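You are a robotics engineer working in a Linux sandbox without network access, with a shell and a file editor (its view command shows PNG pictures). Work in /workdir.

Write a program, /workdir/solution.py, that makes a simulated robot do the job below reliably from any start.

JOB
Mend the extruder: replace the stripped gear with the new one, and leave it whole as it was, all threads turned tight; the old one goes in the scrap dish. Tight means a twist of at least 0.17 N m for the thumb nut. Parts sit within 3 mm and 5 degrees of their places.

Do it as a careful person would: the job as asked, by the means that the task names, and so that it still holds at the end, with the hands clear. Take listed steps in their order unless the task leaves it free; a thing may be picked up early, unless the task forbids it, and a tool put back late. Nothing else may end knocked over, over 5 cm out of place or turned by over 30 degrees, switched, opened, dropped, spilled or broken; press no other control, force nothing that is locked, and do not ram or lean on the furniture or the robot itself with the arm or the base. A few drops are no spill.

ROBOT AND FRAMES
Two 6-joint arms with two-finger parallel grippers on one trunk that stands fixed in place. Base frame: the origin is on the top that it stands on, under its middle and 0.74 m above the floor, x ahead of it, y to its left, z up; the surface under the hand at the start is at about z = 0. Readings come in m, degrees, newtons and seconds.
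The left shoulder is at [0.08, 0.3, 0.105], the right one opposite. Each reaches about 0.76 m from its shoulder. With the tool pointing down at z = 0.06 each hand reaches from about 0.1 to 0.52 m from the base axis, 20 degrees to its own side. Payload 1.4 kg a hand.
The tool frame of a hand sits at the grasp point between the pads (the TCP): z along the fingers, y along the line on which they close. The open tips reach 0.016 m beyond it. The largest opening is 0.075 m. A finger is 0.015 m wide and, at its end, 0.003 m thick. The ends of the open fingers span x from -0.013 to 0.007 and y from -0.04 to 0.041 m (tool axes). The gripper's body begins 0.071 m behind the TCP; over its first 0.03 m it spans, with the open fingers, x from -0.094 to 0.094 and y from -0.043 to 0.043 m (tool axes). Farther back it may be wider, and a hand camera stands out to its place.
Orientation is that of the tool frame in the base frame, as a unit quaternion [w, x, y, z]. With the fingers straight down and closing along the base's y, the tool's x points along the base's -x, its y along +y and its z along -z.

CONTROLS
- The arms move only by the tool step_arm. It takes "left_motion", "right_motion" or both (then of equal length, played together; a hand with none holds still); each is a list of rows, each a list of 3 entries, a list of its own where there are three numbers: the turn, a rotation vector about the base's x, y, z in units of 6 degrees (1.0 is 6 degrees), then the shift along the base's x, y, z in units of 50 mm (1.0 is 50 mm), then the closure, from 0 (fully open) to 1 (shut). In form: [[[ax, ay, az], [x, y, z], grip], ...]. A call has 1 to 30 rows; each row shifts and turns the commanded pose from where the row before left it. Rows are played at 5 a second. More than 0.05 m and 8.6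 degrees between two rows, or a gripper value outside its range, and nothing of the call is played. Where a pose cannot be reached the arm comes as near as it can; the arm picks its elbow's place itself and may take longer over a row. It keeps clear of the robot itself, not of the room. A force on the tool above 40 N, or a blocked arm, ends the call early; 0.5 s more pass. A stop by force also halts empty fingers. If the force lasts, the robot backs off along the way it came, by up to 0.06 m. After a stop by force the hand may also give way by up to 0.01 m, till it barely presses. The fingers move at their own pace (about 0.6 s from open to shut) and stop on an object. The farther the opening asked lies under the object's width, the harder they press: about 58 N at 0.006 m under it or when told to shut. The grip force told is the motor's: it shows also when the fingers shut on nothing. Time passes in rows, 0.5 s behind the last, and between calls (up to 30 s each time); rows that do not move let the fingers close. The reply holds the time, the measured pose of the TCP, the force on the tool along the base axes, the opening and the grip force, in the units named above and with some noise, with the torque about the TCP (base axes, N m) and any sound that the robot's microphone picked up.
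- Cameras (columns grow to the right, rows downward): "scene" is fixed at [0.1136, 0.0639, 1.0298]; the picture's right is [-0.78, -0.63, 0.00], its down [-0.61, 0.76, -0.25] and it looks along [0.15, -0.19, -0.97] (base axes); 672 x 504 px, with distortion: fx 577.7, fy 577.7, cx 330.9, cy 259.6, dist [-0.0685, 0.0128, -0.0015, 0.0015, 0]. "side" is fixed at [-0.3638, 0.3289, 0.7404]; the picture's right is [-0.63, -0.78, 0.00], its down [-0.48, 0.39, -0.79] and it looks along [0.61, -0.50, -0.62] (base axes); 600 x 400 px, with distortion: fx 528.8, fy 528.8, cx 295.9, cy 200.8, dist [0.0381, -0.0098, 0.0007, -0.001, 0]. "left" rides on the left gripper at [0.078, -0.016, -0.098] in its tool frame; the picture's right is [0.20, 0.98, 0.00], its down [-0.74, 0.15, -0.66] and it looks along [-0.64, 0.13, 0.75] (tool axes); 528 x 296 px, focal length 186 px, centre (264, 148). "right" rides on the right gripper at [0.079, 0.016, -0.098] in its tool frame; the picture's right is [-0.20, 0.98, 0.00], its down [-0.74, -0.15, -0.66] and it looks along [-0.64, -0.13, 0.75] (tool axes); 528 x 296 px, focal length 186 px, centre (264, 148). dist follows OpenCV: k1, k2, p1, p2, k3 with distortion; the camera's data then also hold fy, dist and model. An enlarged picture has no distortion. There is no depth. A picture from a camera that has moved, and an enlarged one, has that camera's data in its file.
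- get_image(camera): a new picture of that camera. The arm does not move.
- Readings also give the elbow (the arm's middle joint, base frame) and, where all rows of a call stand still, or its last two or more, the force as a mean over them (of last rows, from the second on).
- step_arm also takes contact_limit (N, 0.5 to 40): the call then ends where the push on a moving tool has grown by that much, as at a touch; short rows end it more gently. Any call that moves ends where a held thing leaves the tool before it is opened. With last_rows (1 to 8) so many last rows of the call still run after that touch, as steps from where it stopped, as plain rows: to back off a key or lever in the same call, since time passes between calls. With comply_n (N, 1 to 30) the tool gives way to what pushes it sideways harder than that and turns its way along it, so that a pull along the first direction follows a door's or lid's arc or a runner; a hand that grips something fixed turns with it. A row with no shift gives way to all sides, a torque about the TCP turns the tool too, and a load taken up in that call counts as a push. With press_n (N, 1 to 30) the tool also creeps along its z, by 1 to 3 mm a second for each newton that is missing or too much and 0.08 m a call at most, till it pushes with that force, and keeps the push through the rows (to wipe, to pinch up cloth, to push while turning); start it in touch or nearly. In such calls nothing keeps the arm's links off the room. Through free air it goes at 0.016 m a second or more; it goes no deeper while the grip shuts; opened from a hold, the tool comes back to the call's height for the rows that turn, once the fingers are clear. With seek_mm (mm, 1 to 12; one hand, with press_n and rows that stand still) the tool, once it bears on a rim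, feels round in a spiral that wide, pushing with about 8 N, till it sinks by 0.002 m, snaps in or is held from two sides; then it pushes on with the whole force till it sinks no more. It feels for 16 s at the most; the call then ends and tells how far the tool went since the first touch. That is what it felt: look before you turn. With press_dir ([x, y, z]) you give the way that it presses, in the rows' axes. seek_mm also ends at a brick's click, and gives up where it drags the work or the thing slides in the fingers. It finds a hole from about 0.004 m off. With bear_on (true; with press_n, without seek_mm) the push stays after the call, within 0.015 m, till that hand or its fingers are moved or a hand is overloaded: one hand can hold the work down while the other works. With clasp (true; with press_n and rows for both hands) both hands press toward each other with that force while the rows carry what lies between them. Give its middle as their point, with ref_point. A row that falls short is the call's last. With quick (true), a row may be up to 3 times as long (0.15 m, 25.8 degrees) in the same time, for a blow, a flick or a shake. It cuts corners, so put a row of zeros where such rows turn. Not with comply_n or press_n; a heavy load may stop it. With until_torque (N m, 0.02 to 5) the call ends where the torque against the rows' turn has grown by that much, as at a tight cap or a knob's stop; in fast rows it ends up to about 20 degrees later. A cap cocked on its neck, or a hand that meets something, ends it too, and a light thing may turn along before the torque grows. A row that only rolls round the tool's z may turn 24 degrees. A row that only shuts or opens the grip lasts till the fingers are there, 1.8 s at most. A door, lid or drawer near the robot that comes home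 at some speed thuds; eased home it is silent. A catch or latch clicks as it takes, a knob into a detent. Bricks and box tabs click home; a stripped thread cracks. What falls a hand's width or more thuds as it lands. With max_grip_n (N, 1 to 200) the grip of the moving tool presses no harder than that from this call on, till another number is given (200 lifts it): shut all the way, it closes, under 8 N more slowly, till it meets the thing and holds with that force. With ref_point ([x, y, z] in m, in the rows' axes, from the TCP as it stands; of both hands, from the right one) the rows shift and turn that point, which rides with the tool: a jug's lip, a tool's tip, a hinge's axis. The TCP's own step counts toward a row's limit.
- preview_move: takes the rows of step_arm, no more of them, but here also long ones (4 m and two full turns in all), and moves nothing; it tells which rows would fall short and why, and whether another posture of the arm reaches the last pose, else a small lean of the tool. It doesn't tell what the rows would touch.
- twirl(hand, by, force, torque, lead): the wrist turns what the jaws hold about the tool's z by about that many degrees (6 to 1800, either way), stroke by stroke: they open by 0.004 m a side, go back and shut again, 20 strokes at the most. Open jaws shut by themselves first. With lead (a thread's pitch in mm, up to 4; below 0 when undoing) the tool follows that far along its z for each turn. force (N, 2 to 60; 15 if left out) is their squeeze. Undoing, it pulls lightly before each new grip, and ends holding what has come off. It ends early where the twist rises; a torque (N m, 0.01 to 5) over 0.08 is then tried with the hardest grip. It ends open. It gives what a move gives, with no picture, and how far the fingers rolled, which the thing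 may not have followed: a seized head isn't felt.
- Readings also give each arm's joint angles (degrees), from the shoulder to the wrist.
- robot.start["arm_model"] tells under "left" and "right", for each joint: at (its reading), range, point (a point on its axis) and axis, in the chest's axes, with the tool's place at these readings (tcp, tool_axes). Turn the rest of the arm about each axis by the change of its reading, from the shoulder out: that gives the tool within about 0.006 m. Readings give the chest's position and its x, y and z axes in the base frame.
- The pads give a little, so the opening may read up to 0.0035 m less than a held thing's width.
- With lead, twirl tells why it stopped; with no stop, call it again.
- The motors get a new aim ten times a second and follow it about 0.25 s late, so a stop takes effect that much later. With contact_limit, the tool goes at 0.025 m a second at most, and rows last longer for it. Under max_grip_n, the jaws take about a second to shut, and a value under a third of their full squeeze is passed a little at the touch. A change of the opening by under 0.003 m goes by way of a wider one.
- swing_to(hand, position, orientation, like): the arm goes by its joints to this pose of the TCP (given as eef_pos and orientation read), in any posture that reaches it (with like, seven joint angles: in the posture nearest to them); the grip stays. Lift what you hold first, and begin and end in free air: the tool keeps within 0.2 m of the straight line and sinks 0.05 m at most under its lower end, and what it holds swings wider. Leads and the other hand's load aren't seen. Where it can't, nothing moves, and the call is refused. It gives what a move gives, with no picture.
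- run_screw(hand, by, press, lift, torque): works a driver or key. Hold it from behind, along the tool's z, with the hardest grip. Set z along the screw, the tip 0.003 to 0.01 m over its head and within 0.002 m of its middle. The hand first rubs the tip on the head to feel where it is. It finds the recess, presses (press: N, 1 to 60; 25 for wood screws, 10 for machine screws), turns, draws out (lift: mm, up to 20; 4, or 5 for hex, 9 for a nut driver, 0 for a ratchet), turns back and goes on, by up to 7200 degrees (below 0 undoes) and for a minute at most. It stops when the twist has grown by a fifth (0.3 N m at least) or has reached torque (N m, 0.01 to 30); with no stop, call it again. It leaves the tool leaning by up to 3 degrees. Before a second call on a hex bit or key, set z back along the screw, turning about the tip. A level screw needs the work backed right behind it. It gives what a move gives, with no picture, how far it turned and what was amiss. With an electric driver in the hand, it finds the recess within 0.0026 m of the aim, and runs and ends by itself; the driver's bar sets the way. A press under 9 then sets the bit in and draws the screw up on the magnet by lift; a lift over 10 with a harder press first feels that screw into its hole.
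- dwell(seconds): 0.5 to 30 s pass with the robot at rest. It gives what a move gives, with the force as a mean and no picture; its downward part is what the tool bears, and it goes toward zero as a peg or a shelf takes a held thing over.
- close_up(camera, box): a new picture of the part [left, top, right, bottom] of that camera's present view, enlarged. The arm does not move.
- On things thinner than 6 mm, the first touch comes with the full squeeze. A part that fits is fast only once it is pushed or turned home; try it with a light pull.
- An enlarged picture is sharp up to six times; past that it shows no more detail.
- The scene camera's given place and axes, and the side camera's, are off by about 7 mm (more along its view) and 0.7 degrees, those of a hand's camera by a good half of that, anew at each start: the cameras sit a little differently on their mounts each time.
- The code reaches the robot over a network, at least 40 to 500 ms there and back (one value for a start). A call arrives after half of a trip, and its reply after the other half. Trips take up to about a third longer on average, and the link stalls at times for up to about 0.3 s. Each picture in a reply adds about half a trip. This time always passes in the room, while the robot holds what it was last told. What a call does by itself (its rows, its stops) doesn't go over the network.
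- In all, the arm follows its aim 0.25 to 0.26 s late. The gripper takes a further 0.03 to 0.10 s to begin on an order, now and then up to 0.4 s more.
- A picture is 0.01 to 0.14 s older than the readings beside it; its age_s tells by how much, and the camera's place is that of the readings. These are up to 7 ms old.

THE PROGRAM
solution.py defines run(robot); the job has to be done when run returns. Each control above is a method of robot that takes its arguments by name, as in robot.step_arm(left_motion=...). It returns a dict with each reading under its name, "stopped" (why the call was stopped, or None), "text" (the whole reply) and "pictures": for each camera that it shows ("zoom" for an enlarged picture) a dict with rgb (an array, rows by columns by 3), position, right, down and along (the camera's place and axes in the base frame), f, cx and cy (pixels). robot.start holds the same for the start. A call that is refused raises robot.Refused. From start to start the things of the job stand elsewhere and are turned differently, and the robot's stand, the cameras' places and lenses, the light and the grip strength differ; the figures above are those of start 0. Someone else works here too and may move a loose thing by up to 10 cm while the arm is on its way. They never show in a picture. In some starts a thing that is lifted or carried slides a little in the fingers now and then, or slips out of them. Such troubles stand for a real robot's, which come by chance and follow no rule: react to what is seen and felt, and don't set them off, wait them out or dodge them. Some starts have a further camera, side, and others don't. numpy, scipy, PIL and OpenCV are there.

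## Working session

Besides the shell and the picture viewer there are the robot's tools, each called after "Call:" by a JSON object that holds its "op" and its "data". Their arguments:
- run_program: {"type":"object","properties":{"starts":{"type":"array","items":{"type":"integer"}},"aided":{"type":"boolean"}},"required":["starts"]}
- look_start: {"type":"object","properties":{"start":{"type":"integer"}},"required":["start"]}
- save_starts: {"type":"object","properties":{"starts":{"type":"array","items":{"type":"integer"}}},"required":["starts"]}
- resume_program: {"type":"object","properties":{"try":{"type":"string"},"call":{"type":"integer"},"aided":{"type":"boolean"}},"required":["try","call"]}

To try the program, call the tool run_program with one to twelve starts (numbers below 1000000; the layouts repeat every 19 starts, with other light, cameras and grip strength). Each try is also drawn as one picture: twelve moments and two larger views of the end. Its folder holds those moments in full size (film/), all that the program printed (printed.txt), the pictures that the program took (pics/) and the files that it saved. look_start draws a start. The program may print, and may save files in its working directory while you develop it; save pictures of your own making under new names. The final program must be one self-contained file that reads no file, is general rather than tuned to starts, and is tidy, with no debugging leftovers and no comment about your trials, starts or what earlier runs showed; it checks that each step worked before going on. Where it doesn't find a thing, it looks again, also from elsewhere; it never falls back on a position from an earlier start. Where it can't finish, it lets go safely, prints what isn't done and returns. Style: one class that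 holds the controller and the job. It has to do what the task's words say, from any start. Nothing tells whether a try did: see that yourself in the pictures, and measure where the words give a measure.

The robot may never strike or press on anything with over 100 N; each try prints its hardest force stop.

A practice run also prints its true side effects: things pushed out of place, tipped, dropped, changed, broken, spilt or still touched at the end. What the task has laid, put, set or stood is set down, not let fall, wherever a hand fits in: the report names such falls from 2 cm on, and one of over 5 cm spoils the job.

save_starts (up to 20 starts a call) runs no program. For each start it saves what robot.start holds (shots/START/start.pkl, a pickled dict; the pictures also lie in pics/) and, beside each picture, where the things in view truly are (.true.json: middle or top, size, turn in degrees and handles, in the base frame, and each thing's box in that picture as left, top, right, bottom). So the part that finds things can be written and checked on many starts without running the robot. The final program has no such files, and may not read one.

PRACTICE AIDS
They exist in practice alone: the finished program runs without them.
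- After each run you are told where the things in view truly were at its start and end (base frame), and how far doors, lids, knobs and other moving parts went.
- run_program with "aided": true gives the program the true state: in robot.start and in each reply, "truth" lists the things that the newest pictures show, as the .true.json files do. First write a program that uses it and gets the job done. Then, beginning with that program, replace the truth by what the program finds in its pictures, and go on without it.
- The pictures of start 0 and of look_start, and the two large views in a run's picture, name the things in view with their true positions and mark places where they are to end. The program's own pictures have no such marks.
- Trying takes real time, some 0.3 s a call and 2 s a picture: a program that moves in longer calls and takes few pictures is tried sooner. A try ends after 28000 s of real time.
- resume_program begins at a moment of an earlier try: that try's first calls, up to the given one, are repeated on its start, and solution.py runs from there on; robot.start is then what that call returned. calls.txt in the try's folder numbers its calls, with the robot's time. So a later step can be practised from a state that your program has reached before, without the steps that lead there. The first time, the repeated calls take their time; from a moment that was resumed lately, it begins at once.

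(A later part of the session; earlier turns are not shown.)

```bash
cd /workdir/dev; ls; wc -l src/*.py; cat src/10_head.py src/20_arm.py
```

```text
__pycache__
base.py
dbg.py
e1.py
e2.py
e3.py
e4.py
e5.py
e6.py
kin.py
last.sh
mk.sh
mont.py
off.py
src
src_old1
t1.py
t2.py
t3.py
t4.py
t5.py
t6.py
t7.py
t8.py
t9.py
trk.py
  311 src/10_head.py
  234 src/20_arm.py
  111 src/30_fit.py
  149 src/40_see.py
  168 src/45_find.py
  189 src/50_plan.py
  245 src/60_handle.py
  174 src/70_job.py
    2 src/90_run.py
 1583 total
"""Replace the stripped gear of the extruder and build it up again.

The arms' readings are some millimetres and degrees off, so every fine move is
guided by the hand camera: the outlines of known shapes are fitted to its
pictures, and each fit of the extruder also corrects a model of that arm.
Lengths are in metres, poses are 4 x 4 matrices, and the world frame is the one
in which the scene camera sees the table.
"""
from collections import namedtuple
from functools import lru_cache
from types import SimpleNamespace

import cv2
import numpy as np
from scipy.spatial import ConvexHull
from scipy.spatial.transform import Rotation

# An upright box (half sizes a, b) or cylinder (radius a, b None) from z0 to z1.
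# Solids without `edges` only hide what lies behind them.
Solid = namedtuple("Solid", "x y a b z0 z1 edges", defaults=(True,))

# A kind of part: its shape standing on z = 0, the height of the grasp point over its foot, its
# width there, and how far over its seat it is when it meets its pin and when it slides no farther.
Kind = namedtuple("Kind", "solids grip width pin stop")
COVER = Kind([Solid(0, 0, 0.068, 0.022, 0, 0.010)], 0.0177, 0.044, 0.025, 0.0)
NUT = Kind([Solid(0, 0, 0.01256, None, 0.0049, 0.0134)], 0.0185, 0.025, 0.011, 0.0043)
KNOB = Kind([Solid(0, 0, 0.01257, None, 0.0007, 0.0136), Solid(0, 0, 0.0115, None, 0.0134, 0.0172)],
            0.018, 0.025, 0.013, 0.0)
GEAR = Kind([Solid(0, 0, 0.0177, None, 0, 0.0085), Solid(0, 0, 0.0077, None, 0.008, 0.0198)],
            0.0265, 0.0155, 0.020, 0.0)

STUD_X, SHAFT_X, AXLE_X = 0.056, -0.009, 0.015
# Each part's kind, its colour, and its seat in the extruder's frame as x and z.
PARTS = {
    "feed knob": (KNOB, "teal", SHAFT_X, 0.094),
    "first thumb nut": (NUT, "warm", -STUD_X, 0.092),
    "second thumb nut": (NUT, "warm", STUD_X, 0.092),
    "cover": (COVER, "warm", 0.0, 0.082),
    "stripped gear": (GEAR, "warm", AXLE_X, 0.059),
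    "new gear": (GEAR, "white", AXLE_X, 0.059),
}
# The extruder's foot, deck, motor, legs, fittings, pinion, shaft and studs.
FRAME = [
    Solid(0, 0, 0.085, 0.035, 0.0039, 0.004),
    Solid(0, 0, 0.0677, 0.022, 0.0507, 0.0557),
    Solid(SHAFT_X, 0, 0.021, 0.021, 0.010, 0.050, False),
    *(Solid(x, 0, 0.005, 0.022, 0.004, 0.050, False) for x in (-0.054, 0.054)),
    Solid(0.012, 0, 0.005, 0.037, 0.042, 0.052, False),
    Solid(SHAFT_X, 0, 0.0075, None, 0.058, 0.067, False),
    Solid(SHAFT_X, 0, 0.0024, None, 0.069, 0.1068),
    *(Solid(x, 0, 0.0024, None, 0.082, 0.1025) for x in (-STUD_X, STUD_X)),
]
# What lies under the cover: its two posts, and the gear's axle and washer.
INSIDE = [
    *(Solid(x, 0, 0.0078, None, 0.0565, 0.0817) for x in (-STUD_X, STUD_X)),
    Solid(AXLE_X, 0, 0.0023, None, 0.059, 0.0785),
    Solid(AXLE_X, 0, 0.007, None, 0.0585, 0.059),
]
DISH, DISH_FLOOR = Solid(0, 0, 0.055, 0.045, 0, 0.025), 0.004
DISH_WALLS = [*(Solid(x, 0, 0.002, 0.045, 0, 0.025) for x in (-0.053, 0.053)),
              *(Solid(0, y, 0.055, 0.002, 0, 0.025) for y in (-0.043, 0.043))]
# The leaflet's easel from the side, as y and z of its foot, top and back, and half its width.
EASEL, EASEL_HALF = np.array([(-0.0965, 0), (0.06, 0.265), (0.0965, 0)]), 0.21
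TABLE_GREEN = np.array([0.39, 0.52, 0.42], np.float32)

PITCH = 0.0008
# The twist to which a nut is turned and the least that is accepted, both with room for the
# wrist's friction over the 0.17 N m that make it tight.
TIGHT, TIGHT_ENOUGH = 0.40, 0.29

# Sections of a finger in tool axes: z, least x, greatest x, thickness.
FINGER = [(0.016, -0.005, 0.0065, 0.003), (-0.006, -0.026, 0.007, 0.008), (-0.032, -0.053, 0.008, 0.021),
          (-0.048, -0.092, 0.008, 0.042), (-0.068, -0.092, 0.008, 0.042)]
FINGERTIP = np.array([0.0058, 0, 0.0155])
# The carriage, wrist, camera stalk and camera as boxes: least x, greatest x, half width, two z.
HAND = [(-0.095, 0.008, 0.05, -0.052, -0.105), (-0.08, -0.012, 0.034, -0.105, -0.22),
        (-0.012, 0.064, 0.018, -0.106, -0.128), (0.064, 0.096, 0.03, -0.086, -0.125)]
FULL_OPENING = 0.075
JOINTS = [0, 1, 3, 4, 5, 6]
# The play in each joint, and all that is unknown of an arm at first (see make_arm).
PLAY = np.radians([0.2, 0.12, 0.12, 0.25, 0.3, 0.3])
FIRST_DOUBT = np.diag(np.r_[np.radians([1.5, 1.2, 1.2, 2.5, 2.5, 3.0]), 0.012, 0.012,
                            [0.001] * 3, np.radians([0.4] * 3), PLAY] ** 2)
DOWN = np.diag([-1.0, 1.0, -1.0])


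class Trouble(Exception):
    """A step did not work."""


def turn(vector):
    return Rotation.from_rotvec(vector).as_matrix()


def turn_vector(matrix):
    return Rotation.from_matrix(matrix).as_rotvec()


def about_z(degrees):
    return turn([0, 0, np.radians(degrees)])


def pose(rotation=None, position=(0, 0, 0)):
    result = np.eye(4)
    result[:3, 3] = position
    if rotation is not None:
        result[:3, :3] = rotation
    return result


def shift(x=0.0, y=0.0, z=0.0):
    return pose(None, (x, y, z))


def inverse(t):
    return pose(t[:3, :3].T, -t[:3, :3].T @ t[:3, 3])


def apply(t, points):
    return np.asarray(points) @ t[:3, :3].T + t[:3, 3]


def small_pose(step):
    """The pose for a shift step[:3] and a turn step[3:]."""
    return pose(turn(step[3:]), step[:3])


def pose_step(t):
    return np.r_[t[:3, 3], turn_vector(t[:3, :3])]


def difference(goal, now):
    """Shift and turn, in the outer frame's axes, that lead from one pose to another."""
    return np.r_[goal[:3, 3] - now[:3, 3], turn_vector(goal[:3, :3] @ now[:3, :3].T)]


def heading(t):
    return np.degrees(np.arctan2(t[1, 0], t[0, 0]))


def tilt(t):
    return np.degrees(np.arccos(min(1.0, abs(t[2, 2]))))


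def pointing_down(position, yaw):
    return pose(about_z(yaw) @ DOWN, position)


def turned(degrees):
    return pose(about_z(degrees))


def spread(position, degrees):
    """A 6 x 6 covariance of a pose from its standard deviations."""
    return np.diag(np.r_[np.broadcast_to(position, 3), np.radians(np.broadcast_to(degrees, 3))] ** 2)


def placed(solids, x, z, edges=True):
    return [s._replace(x=s.x + x, z0=s.z0 + z, z1=s.z1 + z, edges=s.edges and edges) for s in solids]


def corners(solid):
    if solid.b is None:
        angles = np.arange(12) * np.pi / 6
        ring = solid.a * np.c_[np.cos(angles), np.sin(angles)]
    else:
        ring = np.array([[-1, -1], [1, -1], [1, 1], [-1, 1]]) * [solid.a, solid.b]
    return np.array([(solid.x + x, solid.y + y, z) for z in (solid.z0, solid.z1) for x, y in ring])


def points_of(solids):
    return np.vstack([corners(solid) for solid in solids])


def skin(first, second, spacing=0.01):
    """Points on the surface of the body between two level rectangles (z, x0, x1, y0, y1)."""
    ends = np.array([first, second])
    sizes = np.ptp(ends[:, 0]), (ends[:, 2] - ends[:, 1]).max(), (ends[:, 4] - ends[:, 3]).max()
    grid = np.stack(np.meshgrid(*(np.linspace(0, 1, int(size / spacing) + 2) for size in sizes)), -1).reshape(-1, 3)
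    w, u, v = grid[((grid == 0) | (grid == 1)).any(1)].T
    z, x0, x1, y0, y1 = (ends[0] + w[:, None] * (ends[1] - ends[0])).T
    return np.c_[x0 + u * (x1 - x0), y0 + v * (y1 - y0), z]


def solid_skin(solid):
    sides = -solid.a, solid.a, -(solid.b or solid.a), solid.b or solid.a
    points = skin((solid.z0, *sides), (solid.z1, *sides), 0.008)
    if solid.b is None:
        points[:, :2] *= solid.a / np.maximum(np.hypot(*points[:, :2].T), solid.a)[:, None]
    return points


def faces(points):
    """The planes that bound the convex hull of some points."""
    return np.unique(ConvexHull(points).equations.round(7), axis=0)


@lru_cache(maxsize=256)
def solid_faces(solid):
    return faces(corners(solid))


def gaps(bodies, points):
    """How far each point lies, at least, from the nearest of some convex bodies."""
    planes = np.vstack(bodies)
    firsts = np.cumsum([0, *map(len, bodies[:-1])])
    return np.maximum.reduceat(points @ planes[:, :3].T + planes[:, 3], firsts, axis=1).min(1)


def hidden(planes, eye, points, grow):
    """Which points a convex body, grown a little, hides from the eye."""
    rays = points - eye
    rate = rays @ planes[:, :3].T
    room = grow - planes[:, 3] - planes[:, :3] @ eye
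    cross = room / np.where(np.abs(rate) < 1e-9, 1e-9, rate)
    enter = np.where(rate < -1e-9, cross, 0).max(1)
    leave = np.where(rate < -1e-9, 1, cross).min(1)
    return (enter < leave) & (enter < 1 - 3 * grow / np.linalg.norm(rays, axis=1))


def outline(solid, eye, spacing):
    """Rows of point, tangent and outward direction along the edges that face the eye."""
    if solid.b is None:
        angles = np.linspace(0, 2 * np.pi, max(12, int(2 * np.pi * solid.a / spacing)), endpoint=False)
        normals = np.c_[np.cos(angles), np.sin(angles)]
        rim = solid.a * normals
    else:
        sides = []
        for normal, depth, half in (((1, 0), solid.a, solid.b), ((0, 1), solid.b, solid.a),
                                    ((-1, 0), solid.a, solid.b), ((0, -1), solid.b, solid.a)):
            for along in np.arange(spacing / 2 - half, half, spacing):
                sides.append((*normal, depth * normal[0] - along * normal[1], depth * normal[1] + along * normal[0]))
        normals, rim = np.hsplit(np.array(sides), 2)
    rim = rim + (solid.x, solid.y)
    facing = ((eye[:2] - rim) * normals).sum(1) > 0
    zero = np.zeros(len(rim))
    rows = [np.c_[rim, zero + z, -normals[:, 1], normals[:, 0], zero, normals, zero + up][facing | seen]
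            for z, up, seen in ((solid.z1, 1, eye[2] > solid.z1), (solid.z0, -1, eye[2] < solid.z0))]
    if solid.b is None:
        for i in np.flatnonzero(facing != np.roll(facing, 1)):
            normal = normals[i] + normals[i - 1]
            normal /= np.linalg.norm(normal)
            rows += [[(*((solid.x, solid.y) + solid.a * normal), z, 0, 0, 1, *normal, 0)]
                     for z in np.arange(solid.z0 + spacing / 2, solid.z1, spacing)]
    return np.vstack(rows)


def camera_pose(picture):
    axes = np.c_[picture["right"], picture["down"], picture["along"]]
    return pose(Rotation.from_matrix(axes).as_matrix(), picture["position"])


def pixels(picture, points):
    """Where points, given in the camera's frame, show in a picture."""
    depth = np.maximum(points[..., 2:], 1e-3)
    return points[..., :2] / depth * picture["f"] + (picture["cx"] - 0.5, picture["cy"] - 0.5)


def sample(image, places):
    places = places.astype(np.float32)
    return cv2.remap(image, places[..., 0], places[..., 1], cv2.INTER_LINEAR, borderMode=cv2.BORDER_REPLICATE)


def in_picture(picture, places, margin=2):
    rows, columns = picture["rgb"].shape[:2]
    return ((places >= margin) & (places < (columns - 1 - margin, rows - 1 - margin))).all(-1)


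def colours(picture):
    """Masks of the colours that tell the things apart, balanced by the table's green."""
    image = cv2.GaussianBlur(picture["rgb"].astype(np.float32) / 255, (0, 0), 0.7)
    red, green, blue = cv2.split(image)
    table = (green > 1.06 * red) & (green > 1.08 * blue) & (green > 0.15) & (red > 0.5 * green)
    if table.mean() > 0.03:
        image *= TABLE_GREEN / np.median(image[table], axis=0)
    hue, strength, light = cv2.split(cv2.cvtColor(image, cv2.COLOR_RGB2HSV))
    masks = {
        "table": (hue > 95) & (hue < 165) & (strength > 0.14) & (strength < 0.5) & (light > 0.12),
        "white": (strength < 0.14) & (light > 0.42),
        "red": ((hue < 10) | (hue > 335)) & (strength > 0.4) & (light > 0.12),
        "warm": (hue >= 10) & (hue < 85) & (strength > 0.38) & (light > 0.1),
        "teal": (hue > 165) & (hue < 210) & (strength > 0.45) & (light > 0.1),
    }
    return {name: mask.astype(np.float32) for name, mask in masks.items()}


def pattern(solid, hollow=0.0):
    """Points that show a solid's colour in a picture, and points just around it."""
    def ring(grown):
        if solid.b is None:
            rim = corners(solid._replace(a=solid.a + grown))[:12, :2]
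        else:
            a, b = solid.a + grown, solid.b + grown
            rim = np.array([(u * a, v * b) for u in np.linspace(-1, 1, 7) for v in np.linspace(-1, 1, 5)
                            if 1 in (abs(u), abs(v))])
        return np.c_[rim, np.full(len(rim), (solid.z0 + solid.z1) / 2)]

    depth = (solid.b or solid.a) - hollow
    return np.vstack([ring(-0.002), ring(-0.6 * depth)]), np.vstack([ring(0.004), ring(0.009)])


def easel_pattern():
    """Points on the leaflet's sheet, and points just past its foot and sides."""
    def sheet(across, up):
        return [(u * EASEL_HALF, *(EASEL[0] + v * (EASEL[1] - EASEL[0]))) for u in across for v in up]

    across = np.linspace(-0.97, 0.97, 9)
    return (np.array(sheet(across, (0.02, 0.1, 0.3, 0.6, 0.9))),
            np.array(sheet(across, (-0.02, -0.07)) + sheet((-1.12, -1.04, 1.04, 1.12), (0.05, 0.15, 0.3))))


class ExtruderRepair:
    """The controller for both arms and the job itself."""

    def __init__(self, robot):
        self.robot = robot
        self.state = robot.start
        self.random = np.random.default_rng(0)
        self.arms = [self.make_arm(name) for name in ("left", "right")]
        self.finger_skin = np.vstack([skin((*a[:3], 0, a[3]), (*b[:3], 0, b[3])) for a, b in zip(FINGER, FINGER[1:])])
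        self.hand_skin = np.vstack([skin((z0, x0, x1, -y, y), (z1, x0, x1, -y, y), 0.012)
                                    for x0, x1, y, z0, z1 in HAND])
        # A part is mounted (`raised` over its seat), held (`in_hand`), lying (`pose`) or else lost.
        self.parts = [SimpleNamespace(name=name, kind=kind, colour=colour, seat=shift(x, 0, z), raised=0.0,
                                      mounted=name != "new gear", in_hand=None, pose=None, solids=kind.solids,
                                      pattern=pattern(kind.solids[0], 0.008 if kind is GEAR else 0))
                      for name, (kind, colour, x, z) in PARTS.items()]
        self.knob, *self.nuts, self.cover, self.old_gear, self.new_gear = self.parts
        self.dish = SimpleNamespace(name="scrap dish", kind=None, colour="red", pose=None, solids=DISH_WALLS,
                                    pattern=pattern(DISH))
        self.extruder = self.easel = self.overview = self.worker = None

    # The arms' models

    def make_arm(self, name):
        """An arm's chain of joints and what is known of its errors: joint offsets (6),
        place of its foot (2), seat of its hand (6) and play in the joints (6)."""
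        model = self.state["arm_model"][name]
        chest = np.array(self.state["chest position"])
        axes = np.array(model["axis"])[JOINTS]
        arm = SimpleNamespace(
            name=name,
            zero=np.radians(model["at"])[JOINTS],
            limits=np.radians(model["range"])[JOINTS],
            points=np.array(model["point"])[JOINTS] + chest,
            axes=axes / np.linalg.norm(axes, axis=1, keepdims=True),
            tool=pose(Rotation.from_matrix(np.transpose(model["tool_axes"])).as_matrix(), model["tcp"] + chest),
            errors=np.zeros(20), doubt=FIRST_DOUBT, lens=self.state["pictures"][name],
            opening=FULL_OPENING, calibrated=False, resting=False, holds=None)
        arm.angles = arm.aim = arm.zero
        arm.nominal_mount = inverse(self.reading(arm)) @ camera_pose(arm.lens)
        arm.mount = arm.nominal_mount
        outward = 15 * np.sign(arm.points[0, 1])
        arm.rest = pointing_down(np.r_[arm.points[0, :2], 0.16] + about_z(outward) @ [0.21, 0, 0], outward)
        return arm

    @staticmethod
    def chain(arm, angles):
        """The tool's pose at these joint angles, and its Jacobian."""
        link, axes, points = np.eye(4), [], []
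        for axis, point, angle in zip(arm.axes, arm.points, angles - arm.zero):
            axes.append(link[:3, :3] @ axis)
            points.append(apply(link, point))
            rotation = cv2.Rodrigues(axis * angle)[0]
            link = link @ pose(rotation, point - rotation @ point)
        tool = link @ arm.tool
        return tool, np.vstack([np.cross(axes, tool[:3, 3] - points).T, np.transpose(axes)])

    def reading(self, arm):
        w, x, y, z = self.state[arm.name + "_orientation"]
        return pose(Rotation.from_quat([x, y, z, w]).as_matrix(), self.state[arm.name + "_eef_pos"])

    def tool_at(self, arm, angles, errors=None):
        """Where the tool truly is when the joints read these angles."""
        e = arm.errors if errors is None else errors
        return shift(*e[6:8]) @ self.chain(arm, angles + e[:6] + e[14:])[0] @ small_pose(e[8:14])

    def tool(self, arm):
        return self.tool_at(arm, arm.angles)

    def joints_for(self, arm, goal, margin=1.5):
        """Joint readings that bring the tool truly to a pose, or None if it is out of reach."""
        e = arm.errors
        goal = shift(*-e[6:8]) @ goal @ inverse(small_pose(e[8:14]))
        forward = -goal[:3, 0]
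        outward = goal[:3, 3] + 0.044 * forward - 0.17 * goal[:3, 2] - arm.points[0]
        bearing = np.arctan2(outward[1], outward[0])
        roll = (np.arctan2(forward[1], forward[0]) - bearing + np.pi) % (2 * np.pi) - np.pi
        angles = np.array([bearing * arm.axes[0, 2], 0.2, 1.6, 1.3, np.pi / 2, roll * np.sign(arm.axes[5, 2])])
        for _ in range(20):
            now, jacobian = self.chain(arm, angles)
            miss = difference(goal, now)
            if np.abs(miss).max() < 1e-5:
                angles = angles - e[:6] - e[14:]
                room = np.minimum(angles - arm.limits[:, 0], arm.limits[:, 1] - angles)
                return angles if room.min() > np.radians(margin) and angles[2] > np.radians(20) else None
            step = np.linalg.solve(jacobian.T @ jacobian + 1e-6 * np.eye(6), jacobian.T @ miss)
            angles = angles + step * min(1.0, 0.5 / np.abs(step).max())
        return None

    def leaning(self, arm, goal, most=36):
        """A pose, leaned outward as little as it takes to reach it, or None."""
        outward = goal[:3, 3] - arm.points[0]
        axis = np.array([outward[1], -outward[0], 0]) / np.hypot(*outward[:2])
        for lean in range(0, most + 1, 4):
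            leaned = pose(turn(axis * np.radians(lean)) @ goal[:3, :3], goal[:3, 3])
            if self.joints_for(arm, leaned, margin=3) is not None:
                return leaned
        return None

    @staticmethod
    def bearing(arm, position):
        """The direction in which a position lies from an arm's foot."""
        return np.degrees(np.arctan2(*(position[:2] - arm.points[0, :2])[::-1]))

    def other(self, arm):
        return self.arms[arm is self.arms[0]]

    def width(self, arm):
        return self.state[arm.name + "_width"]

    def push(self, arm):
        """The upward force on the tool."""
        return self.state.get(arm.name + "_mean force", self.state[arm.name + "_wrist_force"])[2]

    def twist(self, arm):
        return self.state[arm.name + "_ft_torque"][2]

    def note(self, arm, angles, reading):
        """Take in an arm's joint readings, sharpened by the reading of its tool. What was
        known of the play in a joint fades as that joint moves."""
        now, jacobian = self.chain(arm, angles)
        weighted = jacobian.T * [100, 100, 100, 1, 1, 1]
        angles = angles + np.linalg.solve(weighted @ jacobian + np.eye(6), weighted @ difference(reading, now))
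        travel = np.degrees(np.abs(angles - arm.angles))
        kept = np.r_[np.ones(14), np.exp(-np.maximum(travel - 0.05, 0))]
        arm.errors *= kept
        arm.doubt = arm.doubt * np.outer(kept, kept) + np.diag(
            np.r_[np.radians(0.015) ** 2 * travel, np.zeros(8), PLAY ** 2 * (1 - kept[14:] ** 2)])
        arm.angles = angles

    # Moving

    def play(self, arm, steps, rest=0, **options):
        """Play rows, each a shift and a turn in the base's axes, then some rows at rest.
        Returns whether a torque limit ended them; any other stop is a trouble."""
        grip = float(np.clip(1 - arm.opening / FULL_OPENING, 0, 1))
        rows = [[(np.degrees(step[3:]) / 6).tolist(), (step[:3] / 0.05).tolist(), grip]
                for step in [*steps, *np.zeros((rest, 6))]]
        arm.resting = False
        for first in range(0, len(rows), 30):
            self.state = self.robot.step_arm(**{arm.name + "_motion": rows[first:first + 30]}, **options)
            for each in self.arms:
                self.note(each, np.radians(self.state[each.name + "_joint angles"])[JOINTS], self.reading(each))
            stopped = self.state["stopped"]
            if stopped:
                arm.aim = arm.angles
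            if arm.holds and self.width(arm) < arm.holds.kind.width / 2:
                part, arm.holds = arm.holds, None
                raise Trouble(f"the {part.name} slipped out of the fingers")
            if stopped and "until_torque" in options and "torque" in stopped:
                return True
            if stopped:
                raise Trouble(f"the {arm.name} hand was {stopped}")
        return False

    def follow(self, arm, way, pace=0.025, roll=0.13, rest=2, touching=False, grip_first=False, **options):
        """Move smoothly through joint readings, by at most `pace` and `roll` a row.

        `arm.aim` is where the soft joints would rest if nothing held the tool: while it
        is `touching`, the tool presses the harder the farther it stays from there.
        """
        way = np.array([arm.aim, *way])
        poses = [self.chain(arm, angles)[0] for angles in way]
        legs = [difference(b, a) for a, b in zip(poses, poses[1:])]
        turns = [max(np.linalg.norm(leg[3:]), np.abs(change).max()) for leg, change in zip(legs, np.diff(way, axis=0))]
        rows = np.r_[0, np.cumsum([max(np.linalg.norm(leg[:3]) / pace, angle / roll, 1e-6)
                                   for leg, angle in zip(legs, turns)])]
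        share = np.linspace(0, 1, int(np.ceil(rows[-1] * 1.2)) + 1)
        share = np.r_[[0] * grip_first, 0.6 * share + 0.4 * share ** 2 * (3 - 2 * share)]
        poses = [self.chain(arm, np.array([np.interp(at, rows, joint) for joint in way.T]))[0]
                 for at in share * rows[-1]]
        steps = [difference(b, a).round(7) for a, b in zip(poses, poses[1:])]
        if max(np.linalg.norm(step[3:]) for step in steps) > 0.148:
            options["quick"] = True
        stopped = self.play(arm, steps, rest, **options)
        arm.aim = way[-1] if touching and not stopped else arm.angles
        return stopped

    def aim(self, arm):
        return self.tool_at(arm, arm.aim)

    def move(self, arm, goal, **options):
        """Move the tool in a straight line to a pose."""
        now = self.aim(arm)
        step = difference(goal, now)
        count = int(max(np.linalg.norm(step[:3]) / 0.015, np.linalg.norm(step[3:]) / 0.15)) + 1
        way = [self.joints_for(arm, pose(turn(step[3:] * k) @ now[:3, :3], now[:3, 3] + step[:3] * k), 0.5)
               for k in np.arange(1, count + 1) / count]
        if way[-1] is None:
            raise Trouble(f"the {arm.name} hand does not reach {goal[:3, 3].round(3)}")
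        return self.follow(arm, [angles for angles in way if angles is not None], **options)

    def settle(self, arm, goal, within=0.0006):
        """Move to a pose in free air, and correct what the joints' friction leaves over."""
        for _ in range(7):
            miss = difference(goal, self.tool(arm))
            level = np.linalg.norm(miss[3:]) < 0.012
            if level and np.linalg.norm(miss[:2]) < within and abs(miss[2]) < 1.5 * within:
                return
            if np.linalg.norm(miss[:3]) > 0.005 or np.linalg.norm(miss[3:]) > 0.04:
                self.move(arm, goal, pace=0.012)
            else:
                self.play(arm, [miss * np.repeat([0.7, 0.2 if level else 0.7], 3)], rest=2)
                arm.aim = arm.angles
            if self.push(arm) > 22:
                raise Trouble(f"the {arm.name} hand has met something")
        if np.linalg.norm(difference(goal, self.tool(arm))[:3]) > within + 0.003:
            raise Trouble(f"the {arm.name} hand does not get to {goal[:3, 3].round(3)}")

    def set_opening(self, arm, opening, rest=1):
        arm.opening = opening
        self.play(arm, [], rest)

    def lower(self, arm, depth, force=4.0, step=0.002):
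        """Go down in short steps until the tool bears on something. Returns whether it does."""
        free = self.push(arm)
        for count in range(int(np.ceil(depth / step))):
            self.move(arm, shift(z=-step) @ self.aim(arm), touching=True)
            if count == 0:
                free = max(free, min(self.push(arm), free + 3))
            elif self.push(arm) - free > force:
                return True
        return False

    def relax(self, arm):
        """Stop pressing, and stay in place."""
        self.follow(arm, [arm.angles], touching=True)

    def rise(self, arm, height):
        """Go straight up, leaning where the reach ends."""
        goal = shift(z=height) @ self.tool(arm)
        leaned = goal if self.joints_for(arm, goal, 0.5) is not None else self.leaning(arm, goal)
        self.move(arm, goal if leaned is None else leaned, pace=0.01)
```

```bash
cd /workdir/dev; cat src/30_fit.py src/40_see.py
```

```text
    # Fitting outlines to pictures

    @staticmethod
    def visible_edges(picture, solids, seen_as, screens):
        """Visible edge points of a shape: in its frame, in the picture, their normals
        there, and how they move in the picture with the shape's pose."""
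        eye = inverse(seen_as)[:3, 3]
        spacing = float(np.clip(4 * np.linalg.norm(eye) / picture["f"], 0.0006, 0.002))
        bodies = [solid_faces(solid) for solid in solids]
        rows = []
        for i, solid in enumerate(solids):
            if solid.edges:
                part = outline(solid, eye, spacing)
                for j, body in enumerate(bodies):
                    if j != i:
                        part = part[~hidden(body, eye, part[:, :3], 0.0005)]
                rows.append(part)
        rows = np.vstack(rows)
        for screen in screens:
            rows = rows[~hidden(screen, np.zeros(3), apply(seen_as, rows[:, :3]), 0.0007)]
        rows = rows[in_picture(picture, pixels(picture, apply(seen_as, rows[:, :3])))]
        points = rows[:, :3]

        def moved(by):
            return (pixels(picture, apply(seen_as, points + 1e-5 * by)) - places) / 1e-5

        places = pixels(picture, apply(seen_as, points))
        tangents = moved(rows[:, 3:6])
        normals = tangents[:, ::-1] * (1, -1) / (np.linalg.norm(tangents, axis=1, keepdims=True) + 1e-9)
        rates = np.stack([moved(axis) for axis in np.eye(3)]
                         + [moved(np.cross(axis, points)) for axis in np.eye(3)], -1)
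        return places, normals, rates

    @staticmethod
    def nearest_edges(image, places, normals, reach):
        """Distance along each normal to the likeliest edge, and how clear that edge is."""
        steps = np.arange(-reach - 2, reach + 2.01, 0.5)
        line = places[:, None] + steps[:, None] * normals[:, None]
        sideways = normals[:, None, ::-1] * (1, -1)
        profile = sum(sample(image, line + k * sideways) for k in (-1.5, 0, 1.5)) / 3
        change = np.linalg.norm(profile[:, 4:] - profile[:, :-4], axis=2)
        before, here, after = change[:, :-2], change[:, 1:-1], change[:, 2:]
        steps = steps[3:-3]
        score = ((here >= before) & (here > after)) * np.sqrt(np.minimum(here, 60)) * np.exp(-(steps / reach) ** 2)
        best = np.arange(len(places)), score.argmax(1)
        bend = np.minimum(before[best] - 2 * here[best] + after[best], -1e-6)
        distance = steps[best[1]] + np.clip(0.25 * (before[best] - after[best]) / bend, -0.5, 0.5)
        return distance, np.clip((here[best] - 4) / 16, 0, 1) * (score[best] > 0)

    def likely_steps(self, image, places, normals, rates, doubt):
        """Search the poses that the doubt allows for those whose outline lies on edges."""
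        pick = np.linspace(0, len(places) - 1, min(len(places), 200)).astype(int)
        places, normals, rates = places[pick], normals[pick], rates[pick]
        gx, gy = (cv2.Sobel(image, cv2.CV_32F, *d) / 8 for d in ((1, 0), (0, 1)))
        tensor = np.dstack([(gx * gx).sum(2), (gx * gy).sum(2), (gy * gy).sum(2)])
        tensor /= (tensor[..., :1] + tensor[..., 2:]) + 40
        weights = np.c_[normals[:, 0] ** 2 - 0.3, 2 * normals[:, 0] * normals[:, 1], normals[:, 1] ** 2 - 0.3]
        root = np.linalg.cholesky(doubt)
        extent = np.sqrt(((rates @ root) ** 2).sum((1, 2)).mean())
        draws, width = np.zeros((1, 6)), 1.2
        while True:
            blur = max(1.0, extent * width / 6)
            field = cv2.GaussianBlur(tensor, (0, 0), blur)
            draws = draws[self.random.integers(len(draws), size=1500)] + self.random.normal(0, width, (1500, 6))
            where = places + np.einsum("pik,nk->npi", rates @ root, draws)
            score = (sample(field, where) * weights).sum(2).mean(1) * np.exp(-0.004 * (draws ** 2).sum(1))
            draws = draws[np.argsort(-score)[:60]]
            if blur == 1.0:
                return draws[[0, 15, 40]] @ root.T
            width *= 0.5

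    def refine(self, picture, image, solids, seen_as, step, doubt, screens):
        """Draw a shape's outline onto the edges near it, beginning a step away from `seen_as`."""
        unit, prior = max(1.0, picture["f"] / 600), np.linalg.inv(doubt)
        for reach in (5, 4, 3, 2, 2):
            places, normals, rates = self.visible_edges(picture, solids, seen_as @ small_pose(step), screens)
            if len(places) < 20:
                return SimpleNamespace(share=0.0, merit=-np.inf)
            distance, clarity = self.nearest_edges(image, places, normals, reach * unit)
            slope = np.einsum("pi,pik->pk", normals, rates)
            change = np.zeros(6)
            for _ in range(5):
                miss = (distance - slope @ change) / unit
                weight = clarity / (1 + (miss / (0.3 * reach)) ** 2) ** 2 / unit ** 2
                information = slope.T @ (slope * weight[:, None])
                change = np.linalg.solve(information + prior, slope.T @ (weight * distance) - prior @ step)
            step = step + change
        return SimpleNamespace(
            pose=seen_as @ small_pose(step), information=information,
            share=np.mean((np.abs(miss) < 1.2) & (clarity > 0.15)),
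            merit=np.mean(np.minimum(1, 2 * clarity) / (1 + miss ** 2)) - 0.002 * step @ prior @ step)

    def fit(self, picture, solids, seen_as, doubt, screens=()):
        """Fit a shape to a picture, starting from its pose `seen_as` in the camera's frame.

        Returns the better pose, the information that the picture holds on it, and the
        share of the outline that lies on edges.
        """
        image = cv2.GaussianBlur(picture["rgb"].astype(np.float32), (0, 0), 0.8)
        best = SimpleNamespace(share=0.0, merit=-np.inf)
        places, normals, rates = self.visible_edges(picture, solids, seen_as, screens)
        if len(places) < 20:
            return best
        for _ in range(2):
            for step in [np.zeros(6), *self.likely_steps(image, places, normals, rates, doubt)]:
                best = max(best, self.refine(picture, image, solids, seen_as, step, doubt, screens),
                           key=lambda found: found.merit)
            if best.share > 0.85:
                break
        return best

    # Seeing with a hand camera

    def camera(self, arm, errors=None):
        return self.tool_at(arm, arm.angles, errors) @ arm.mount

    def hand_picture(self, arm, points=None, margin=0.01):
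        """A picture from a hand, enlarged around some points if they are given."""
        whole = arm.lens
        size = np.array(whole["rgb"].shape[1::-1])
        middle, zoom = size / 2, 1.0
        if points is not None:
            seen = apply(inverse(self.camera(arm)), points)
            places = pixels(whole, seen)
            pad = margin * whole["f"] / max(np.median(seen[:, 2]), 0.05)
            low, high = np.clip(places.min(0) - pad, 0, size), np.clip(places.max(0) + pad, 0, size)
            zoom = float(np.clip((size / np.maximum(high - low, 1)).min(), 1, 6))
            middle = np.clip((low + high) / 2, size / zoom / 2, size - size / zoom / 2)
        box = np.r_[middle - size / zoom / 2, middle + size / zoom / 2].round().astype(int).tolist()
        picture = self.robot.close_up(camera=arm.name, box=box)["pictures"]["zoom"]
        self.note(arm, arm.angles, camera_pose(picture) @ inverse(arm.nominal_mount))
        return dict(picture, pose=self.camera(arm))

    def screens(self, arm, held=True):
        """The fingers, and what they hold, as bodies in the camera's frame."""
        half = self.width(arm) / 2
        bodies = [[(x, side * (half + out), z) for z, low, high, thick in FINGER[k:k + 2]
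                   for x in (low, high) for out in (0, thick)] for side in (1, -1) for k in range(len(FINGER) - 1)]
        if held and arm.holds:
            bodies += [apply(arm.holds.in_hand, corners(solid)) for solid in arm.holds.solids]
        return [faces(apply(inverse(arm.mount), body)) for body in bodies]

    def find_fingertips(self, arm):
        """Correct the camera's place on the hand by where the open fingertips show."""
        picture = self.hand_picture(arm, apply(self.tool(arm), FINGERTIP + [[0, -0.04, 0], [0, 0.04, 0]]), 0.012)
        ys, zs = np.arange(-0.056, 0.056, 1e-4), np.arange(0.036, -0.012, -1e-4)
        plane = np.stack(np.broadcast_arrays(FINGERTIP[0], ys[None], zs[:, None]), -1)
        image = sample(cv2.GaussianBlur(picture["rgb"].astype(np.float32), (0, 0), 0.8),
                       pixels(picture, apply(inverse(arm.nominal_mount), plane)))
        colour = 2 * image[..., 1] - (image[..., 0] + image[..., 2]) / 2
        tips = []
        for side in (ys < 0, ys > 0):
            half = colour[:, side]
            finger, table = np.percentile(half[-60:], 12), np.median(half[:250])
            count, labels, stats, _ = cv2.connectedComponentsWithStats((half < (finger + table) / 2).astype(np.uint8))
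            if table - finger < 20 or count < 2:
                return False
            blob = labels == 1 + stats[1:, cv2.CC_STAT_AREA].argmax()
            top = np.argmax(blob.sum(1) >= 12)
            end = blob[top + 10:top + 20]
            if not (0 < top < len(zs) - 40 and 20 < end.sum(1).mean() < 50):
                return False
            tips.append((FINGERTIP[0], ys[side][end.any(0)].mean(), zs[top]))
        tips, eye = np.array(tips), arm.nominal_mount[:3, 3]
        offset = FINGERTIP - eye - (tips.mean(0) - eye) * (FULL_OPENING + 0.0033) / (tips[1, 1] - tips[0, 1])
        if abs(tips[1, 2] - tips[0, 2]) > 0.003 or np.linalg.norm(offset) > 0.014:
            return False
        arm.mount = shift(*offset) @ arm.nominal_mount
        return True

    def extruder_shape(self, without=None):
        """The extruder's solids as it stands now; `without` a part, that one shows no edges."""
        solids = FRAME + placed(INSIDE, 0, 0, not self.cover.mounted)
        for part in self.parts:
            if part.mounted:
                shows = part is not without and not (part.kind is GEAR and self.cover.mounted)
                solids += placed(part.solids, part.seat[0, 3], part.seat[2, 3] + part.raised, shows)
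        return solids

    def where(self, part):
        return self.extruder @ shift(z=part.raised) @ part.seat if part.mounted else part.pose

    def sight(self, arm, picture, solids, where, loose, least):
        """Fit a shape whose pose is known to within `loose`, and correct the arm's model by it.
        Returns the shape's pose, or None if less than a share `least` of its outline shows."""
        def seen_with(errors):
            return inverse(self.camera(arm, errors)) @ where

        errors, before = arm.errors, seen_with(arm.errors)
        slope = np.transpose([pose_step(inverse(before) @ seen_with(errors + 1e-5 * e)) / 1e-5 for e in np.eye(20)])
        doubt = slope @ arm.doubt @ slope.T + loose
        found = self.fit(picture, solids, before, doubt, self.screens(arm))
        if found.share < least:
            return None
        gain = arm.doubt @ slope.T @ np.linalg.inv(doubt)
        for _ in range(2):
            step = pose_step(inverse(seen_with(arm.errors)) @ found.pose)
            arm.errors = errors + gain @ (step + slope @ (arm.errors - errors))
        left = np.linalg.inv(np.linalg.inv(doubt) + found.information / 4)
        arm.doubt = arm.doubt - gain @ (doubt - left) @ gain.T
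        return self.camera(arm) @ found.pose

    def sight_extruder(self, arm, without=None):
        """Correct an arm's model by a picture of the extruder."""
        solids = self.extruder_shape(without)
        for more_doubt in (0, 0.02, 0.2):
            arm.doubt = arm.doubt + more_doubt * FIRST_DOUBT
            picture = self.hand_picture(arm, apply(self.extruder, points_of(solids)), 0.004 if arm.calibrated else 0.02)
            if self.sight(arm, picture, solids, self.extruder, spread(0.0001, 0.05), 0.62) is not None:
                return
        raise Trouble(f"the {arm.name} camera does not make out the extruder")

    def sight_lying(self, arm, part):
        """Measure where a part lies. If it is not about there, it counts as lost."""
        picture = self.hand_picture(arm, apply(part.pose, points_of(part.solids)), 0.012)
        loose = spread([0.004, 0.004, 0.0005], [0.3, 0.3, 3 if part.kind is COVER else 0.1])
        seen = self.sight(arm, picture, part.solids, part.pose, loose, 0.5)
        if seen is None or not self.shows(dict(picture, pose=self.camera(arm)), part, seen):
            part.pose = None
            raise Trouble(f"the {part.name} is not where it was")
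        part.pose = pose(about_z(heading(seen)), seen[:3, 3])
        if part.kind is COVER:
            # The hole for the shaft tells the cover's ends apart.
            spots = [[(x + dx, dy, 0.010) for dx in (-0.001, 0.001) for dy in (-0.001, 0.001)]
                     for x in (SHAFT_X, -SHAFT_X, 0)]
            places = pixels(picture, apply(inverse(self.camera(arm)) @ seen, spots))
            hole, mirrored, plain = sample(picture["rgb"].astype(np.float32), places).mean(1)
            if np.linalg.norm(mirrored - plain) > 2 * np.linalg.norm(hole - plain) + 10:
                part.pose = part.pose @ turned(180)
                raise Trouble("the cover lies the other way round")

    def sight_held(self, arm):
        """Measure how the hand holds its part."""
        part = arm.holds
        for scale in (1, 3):
            points = apply(self.tool(arm) @ part.in_hand, points_of(part.solids))
            doubt = spread([0.002 * scale, 0.0004, 0.002 * scale], [0.4, 2.5 * scale, 0.4])
            found = self.fit(self.hand_picture(arm, points, 0.006 * scale), part.solids,
                             inverse(arm.mount) @ part.in_hand, doubt, self.screens(arm, held=False))
            if found.share > 0.55:
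                part.in_hand = arm.mount @ found.pose
                return
        raise Trouble(f"the {part.name} is not made out in the hand")

    def sight_mounted(self, arm, part):
        """Measure how far over its seat a part sits. Returns whether it is upright on its pin."""
        self.sight_extruder(arm, without=part)
        where = self.where(part)
        picture = self.hand_picture(arm, apply(where, points_of(part.solids)), 0.008)
        rest = [solid for solid in self.extruder_shape(part) if solid.edges]
        screens = self.screens(arm) + [faces(apply(inverse(picture["pose"]) @ self.extruder, corners(solid)))
                                       for solid in rest]
        found = self.fit(picture, part.solids, inverse(picture["pose"]) @ where,
                         spread([0.0005, 0.0005, 0.003], [1.5, 1.5, 0.3]), screens)
        if found.share < 0.5 or not self.shows(picture, part, picture["pose"] @ found.pose):
            return False
        off = inverse(self.extruder @ part.seat) @ picture["pose"] @ found.pose
        part.raised = off[2, 3]
        return np.hypot(*off[:2, 3]) < 0.0025 and tilt(off) < 4
```

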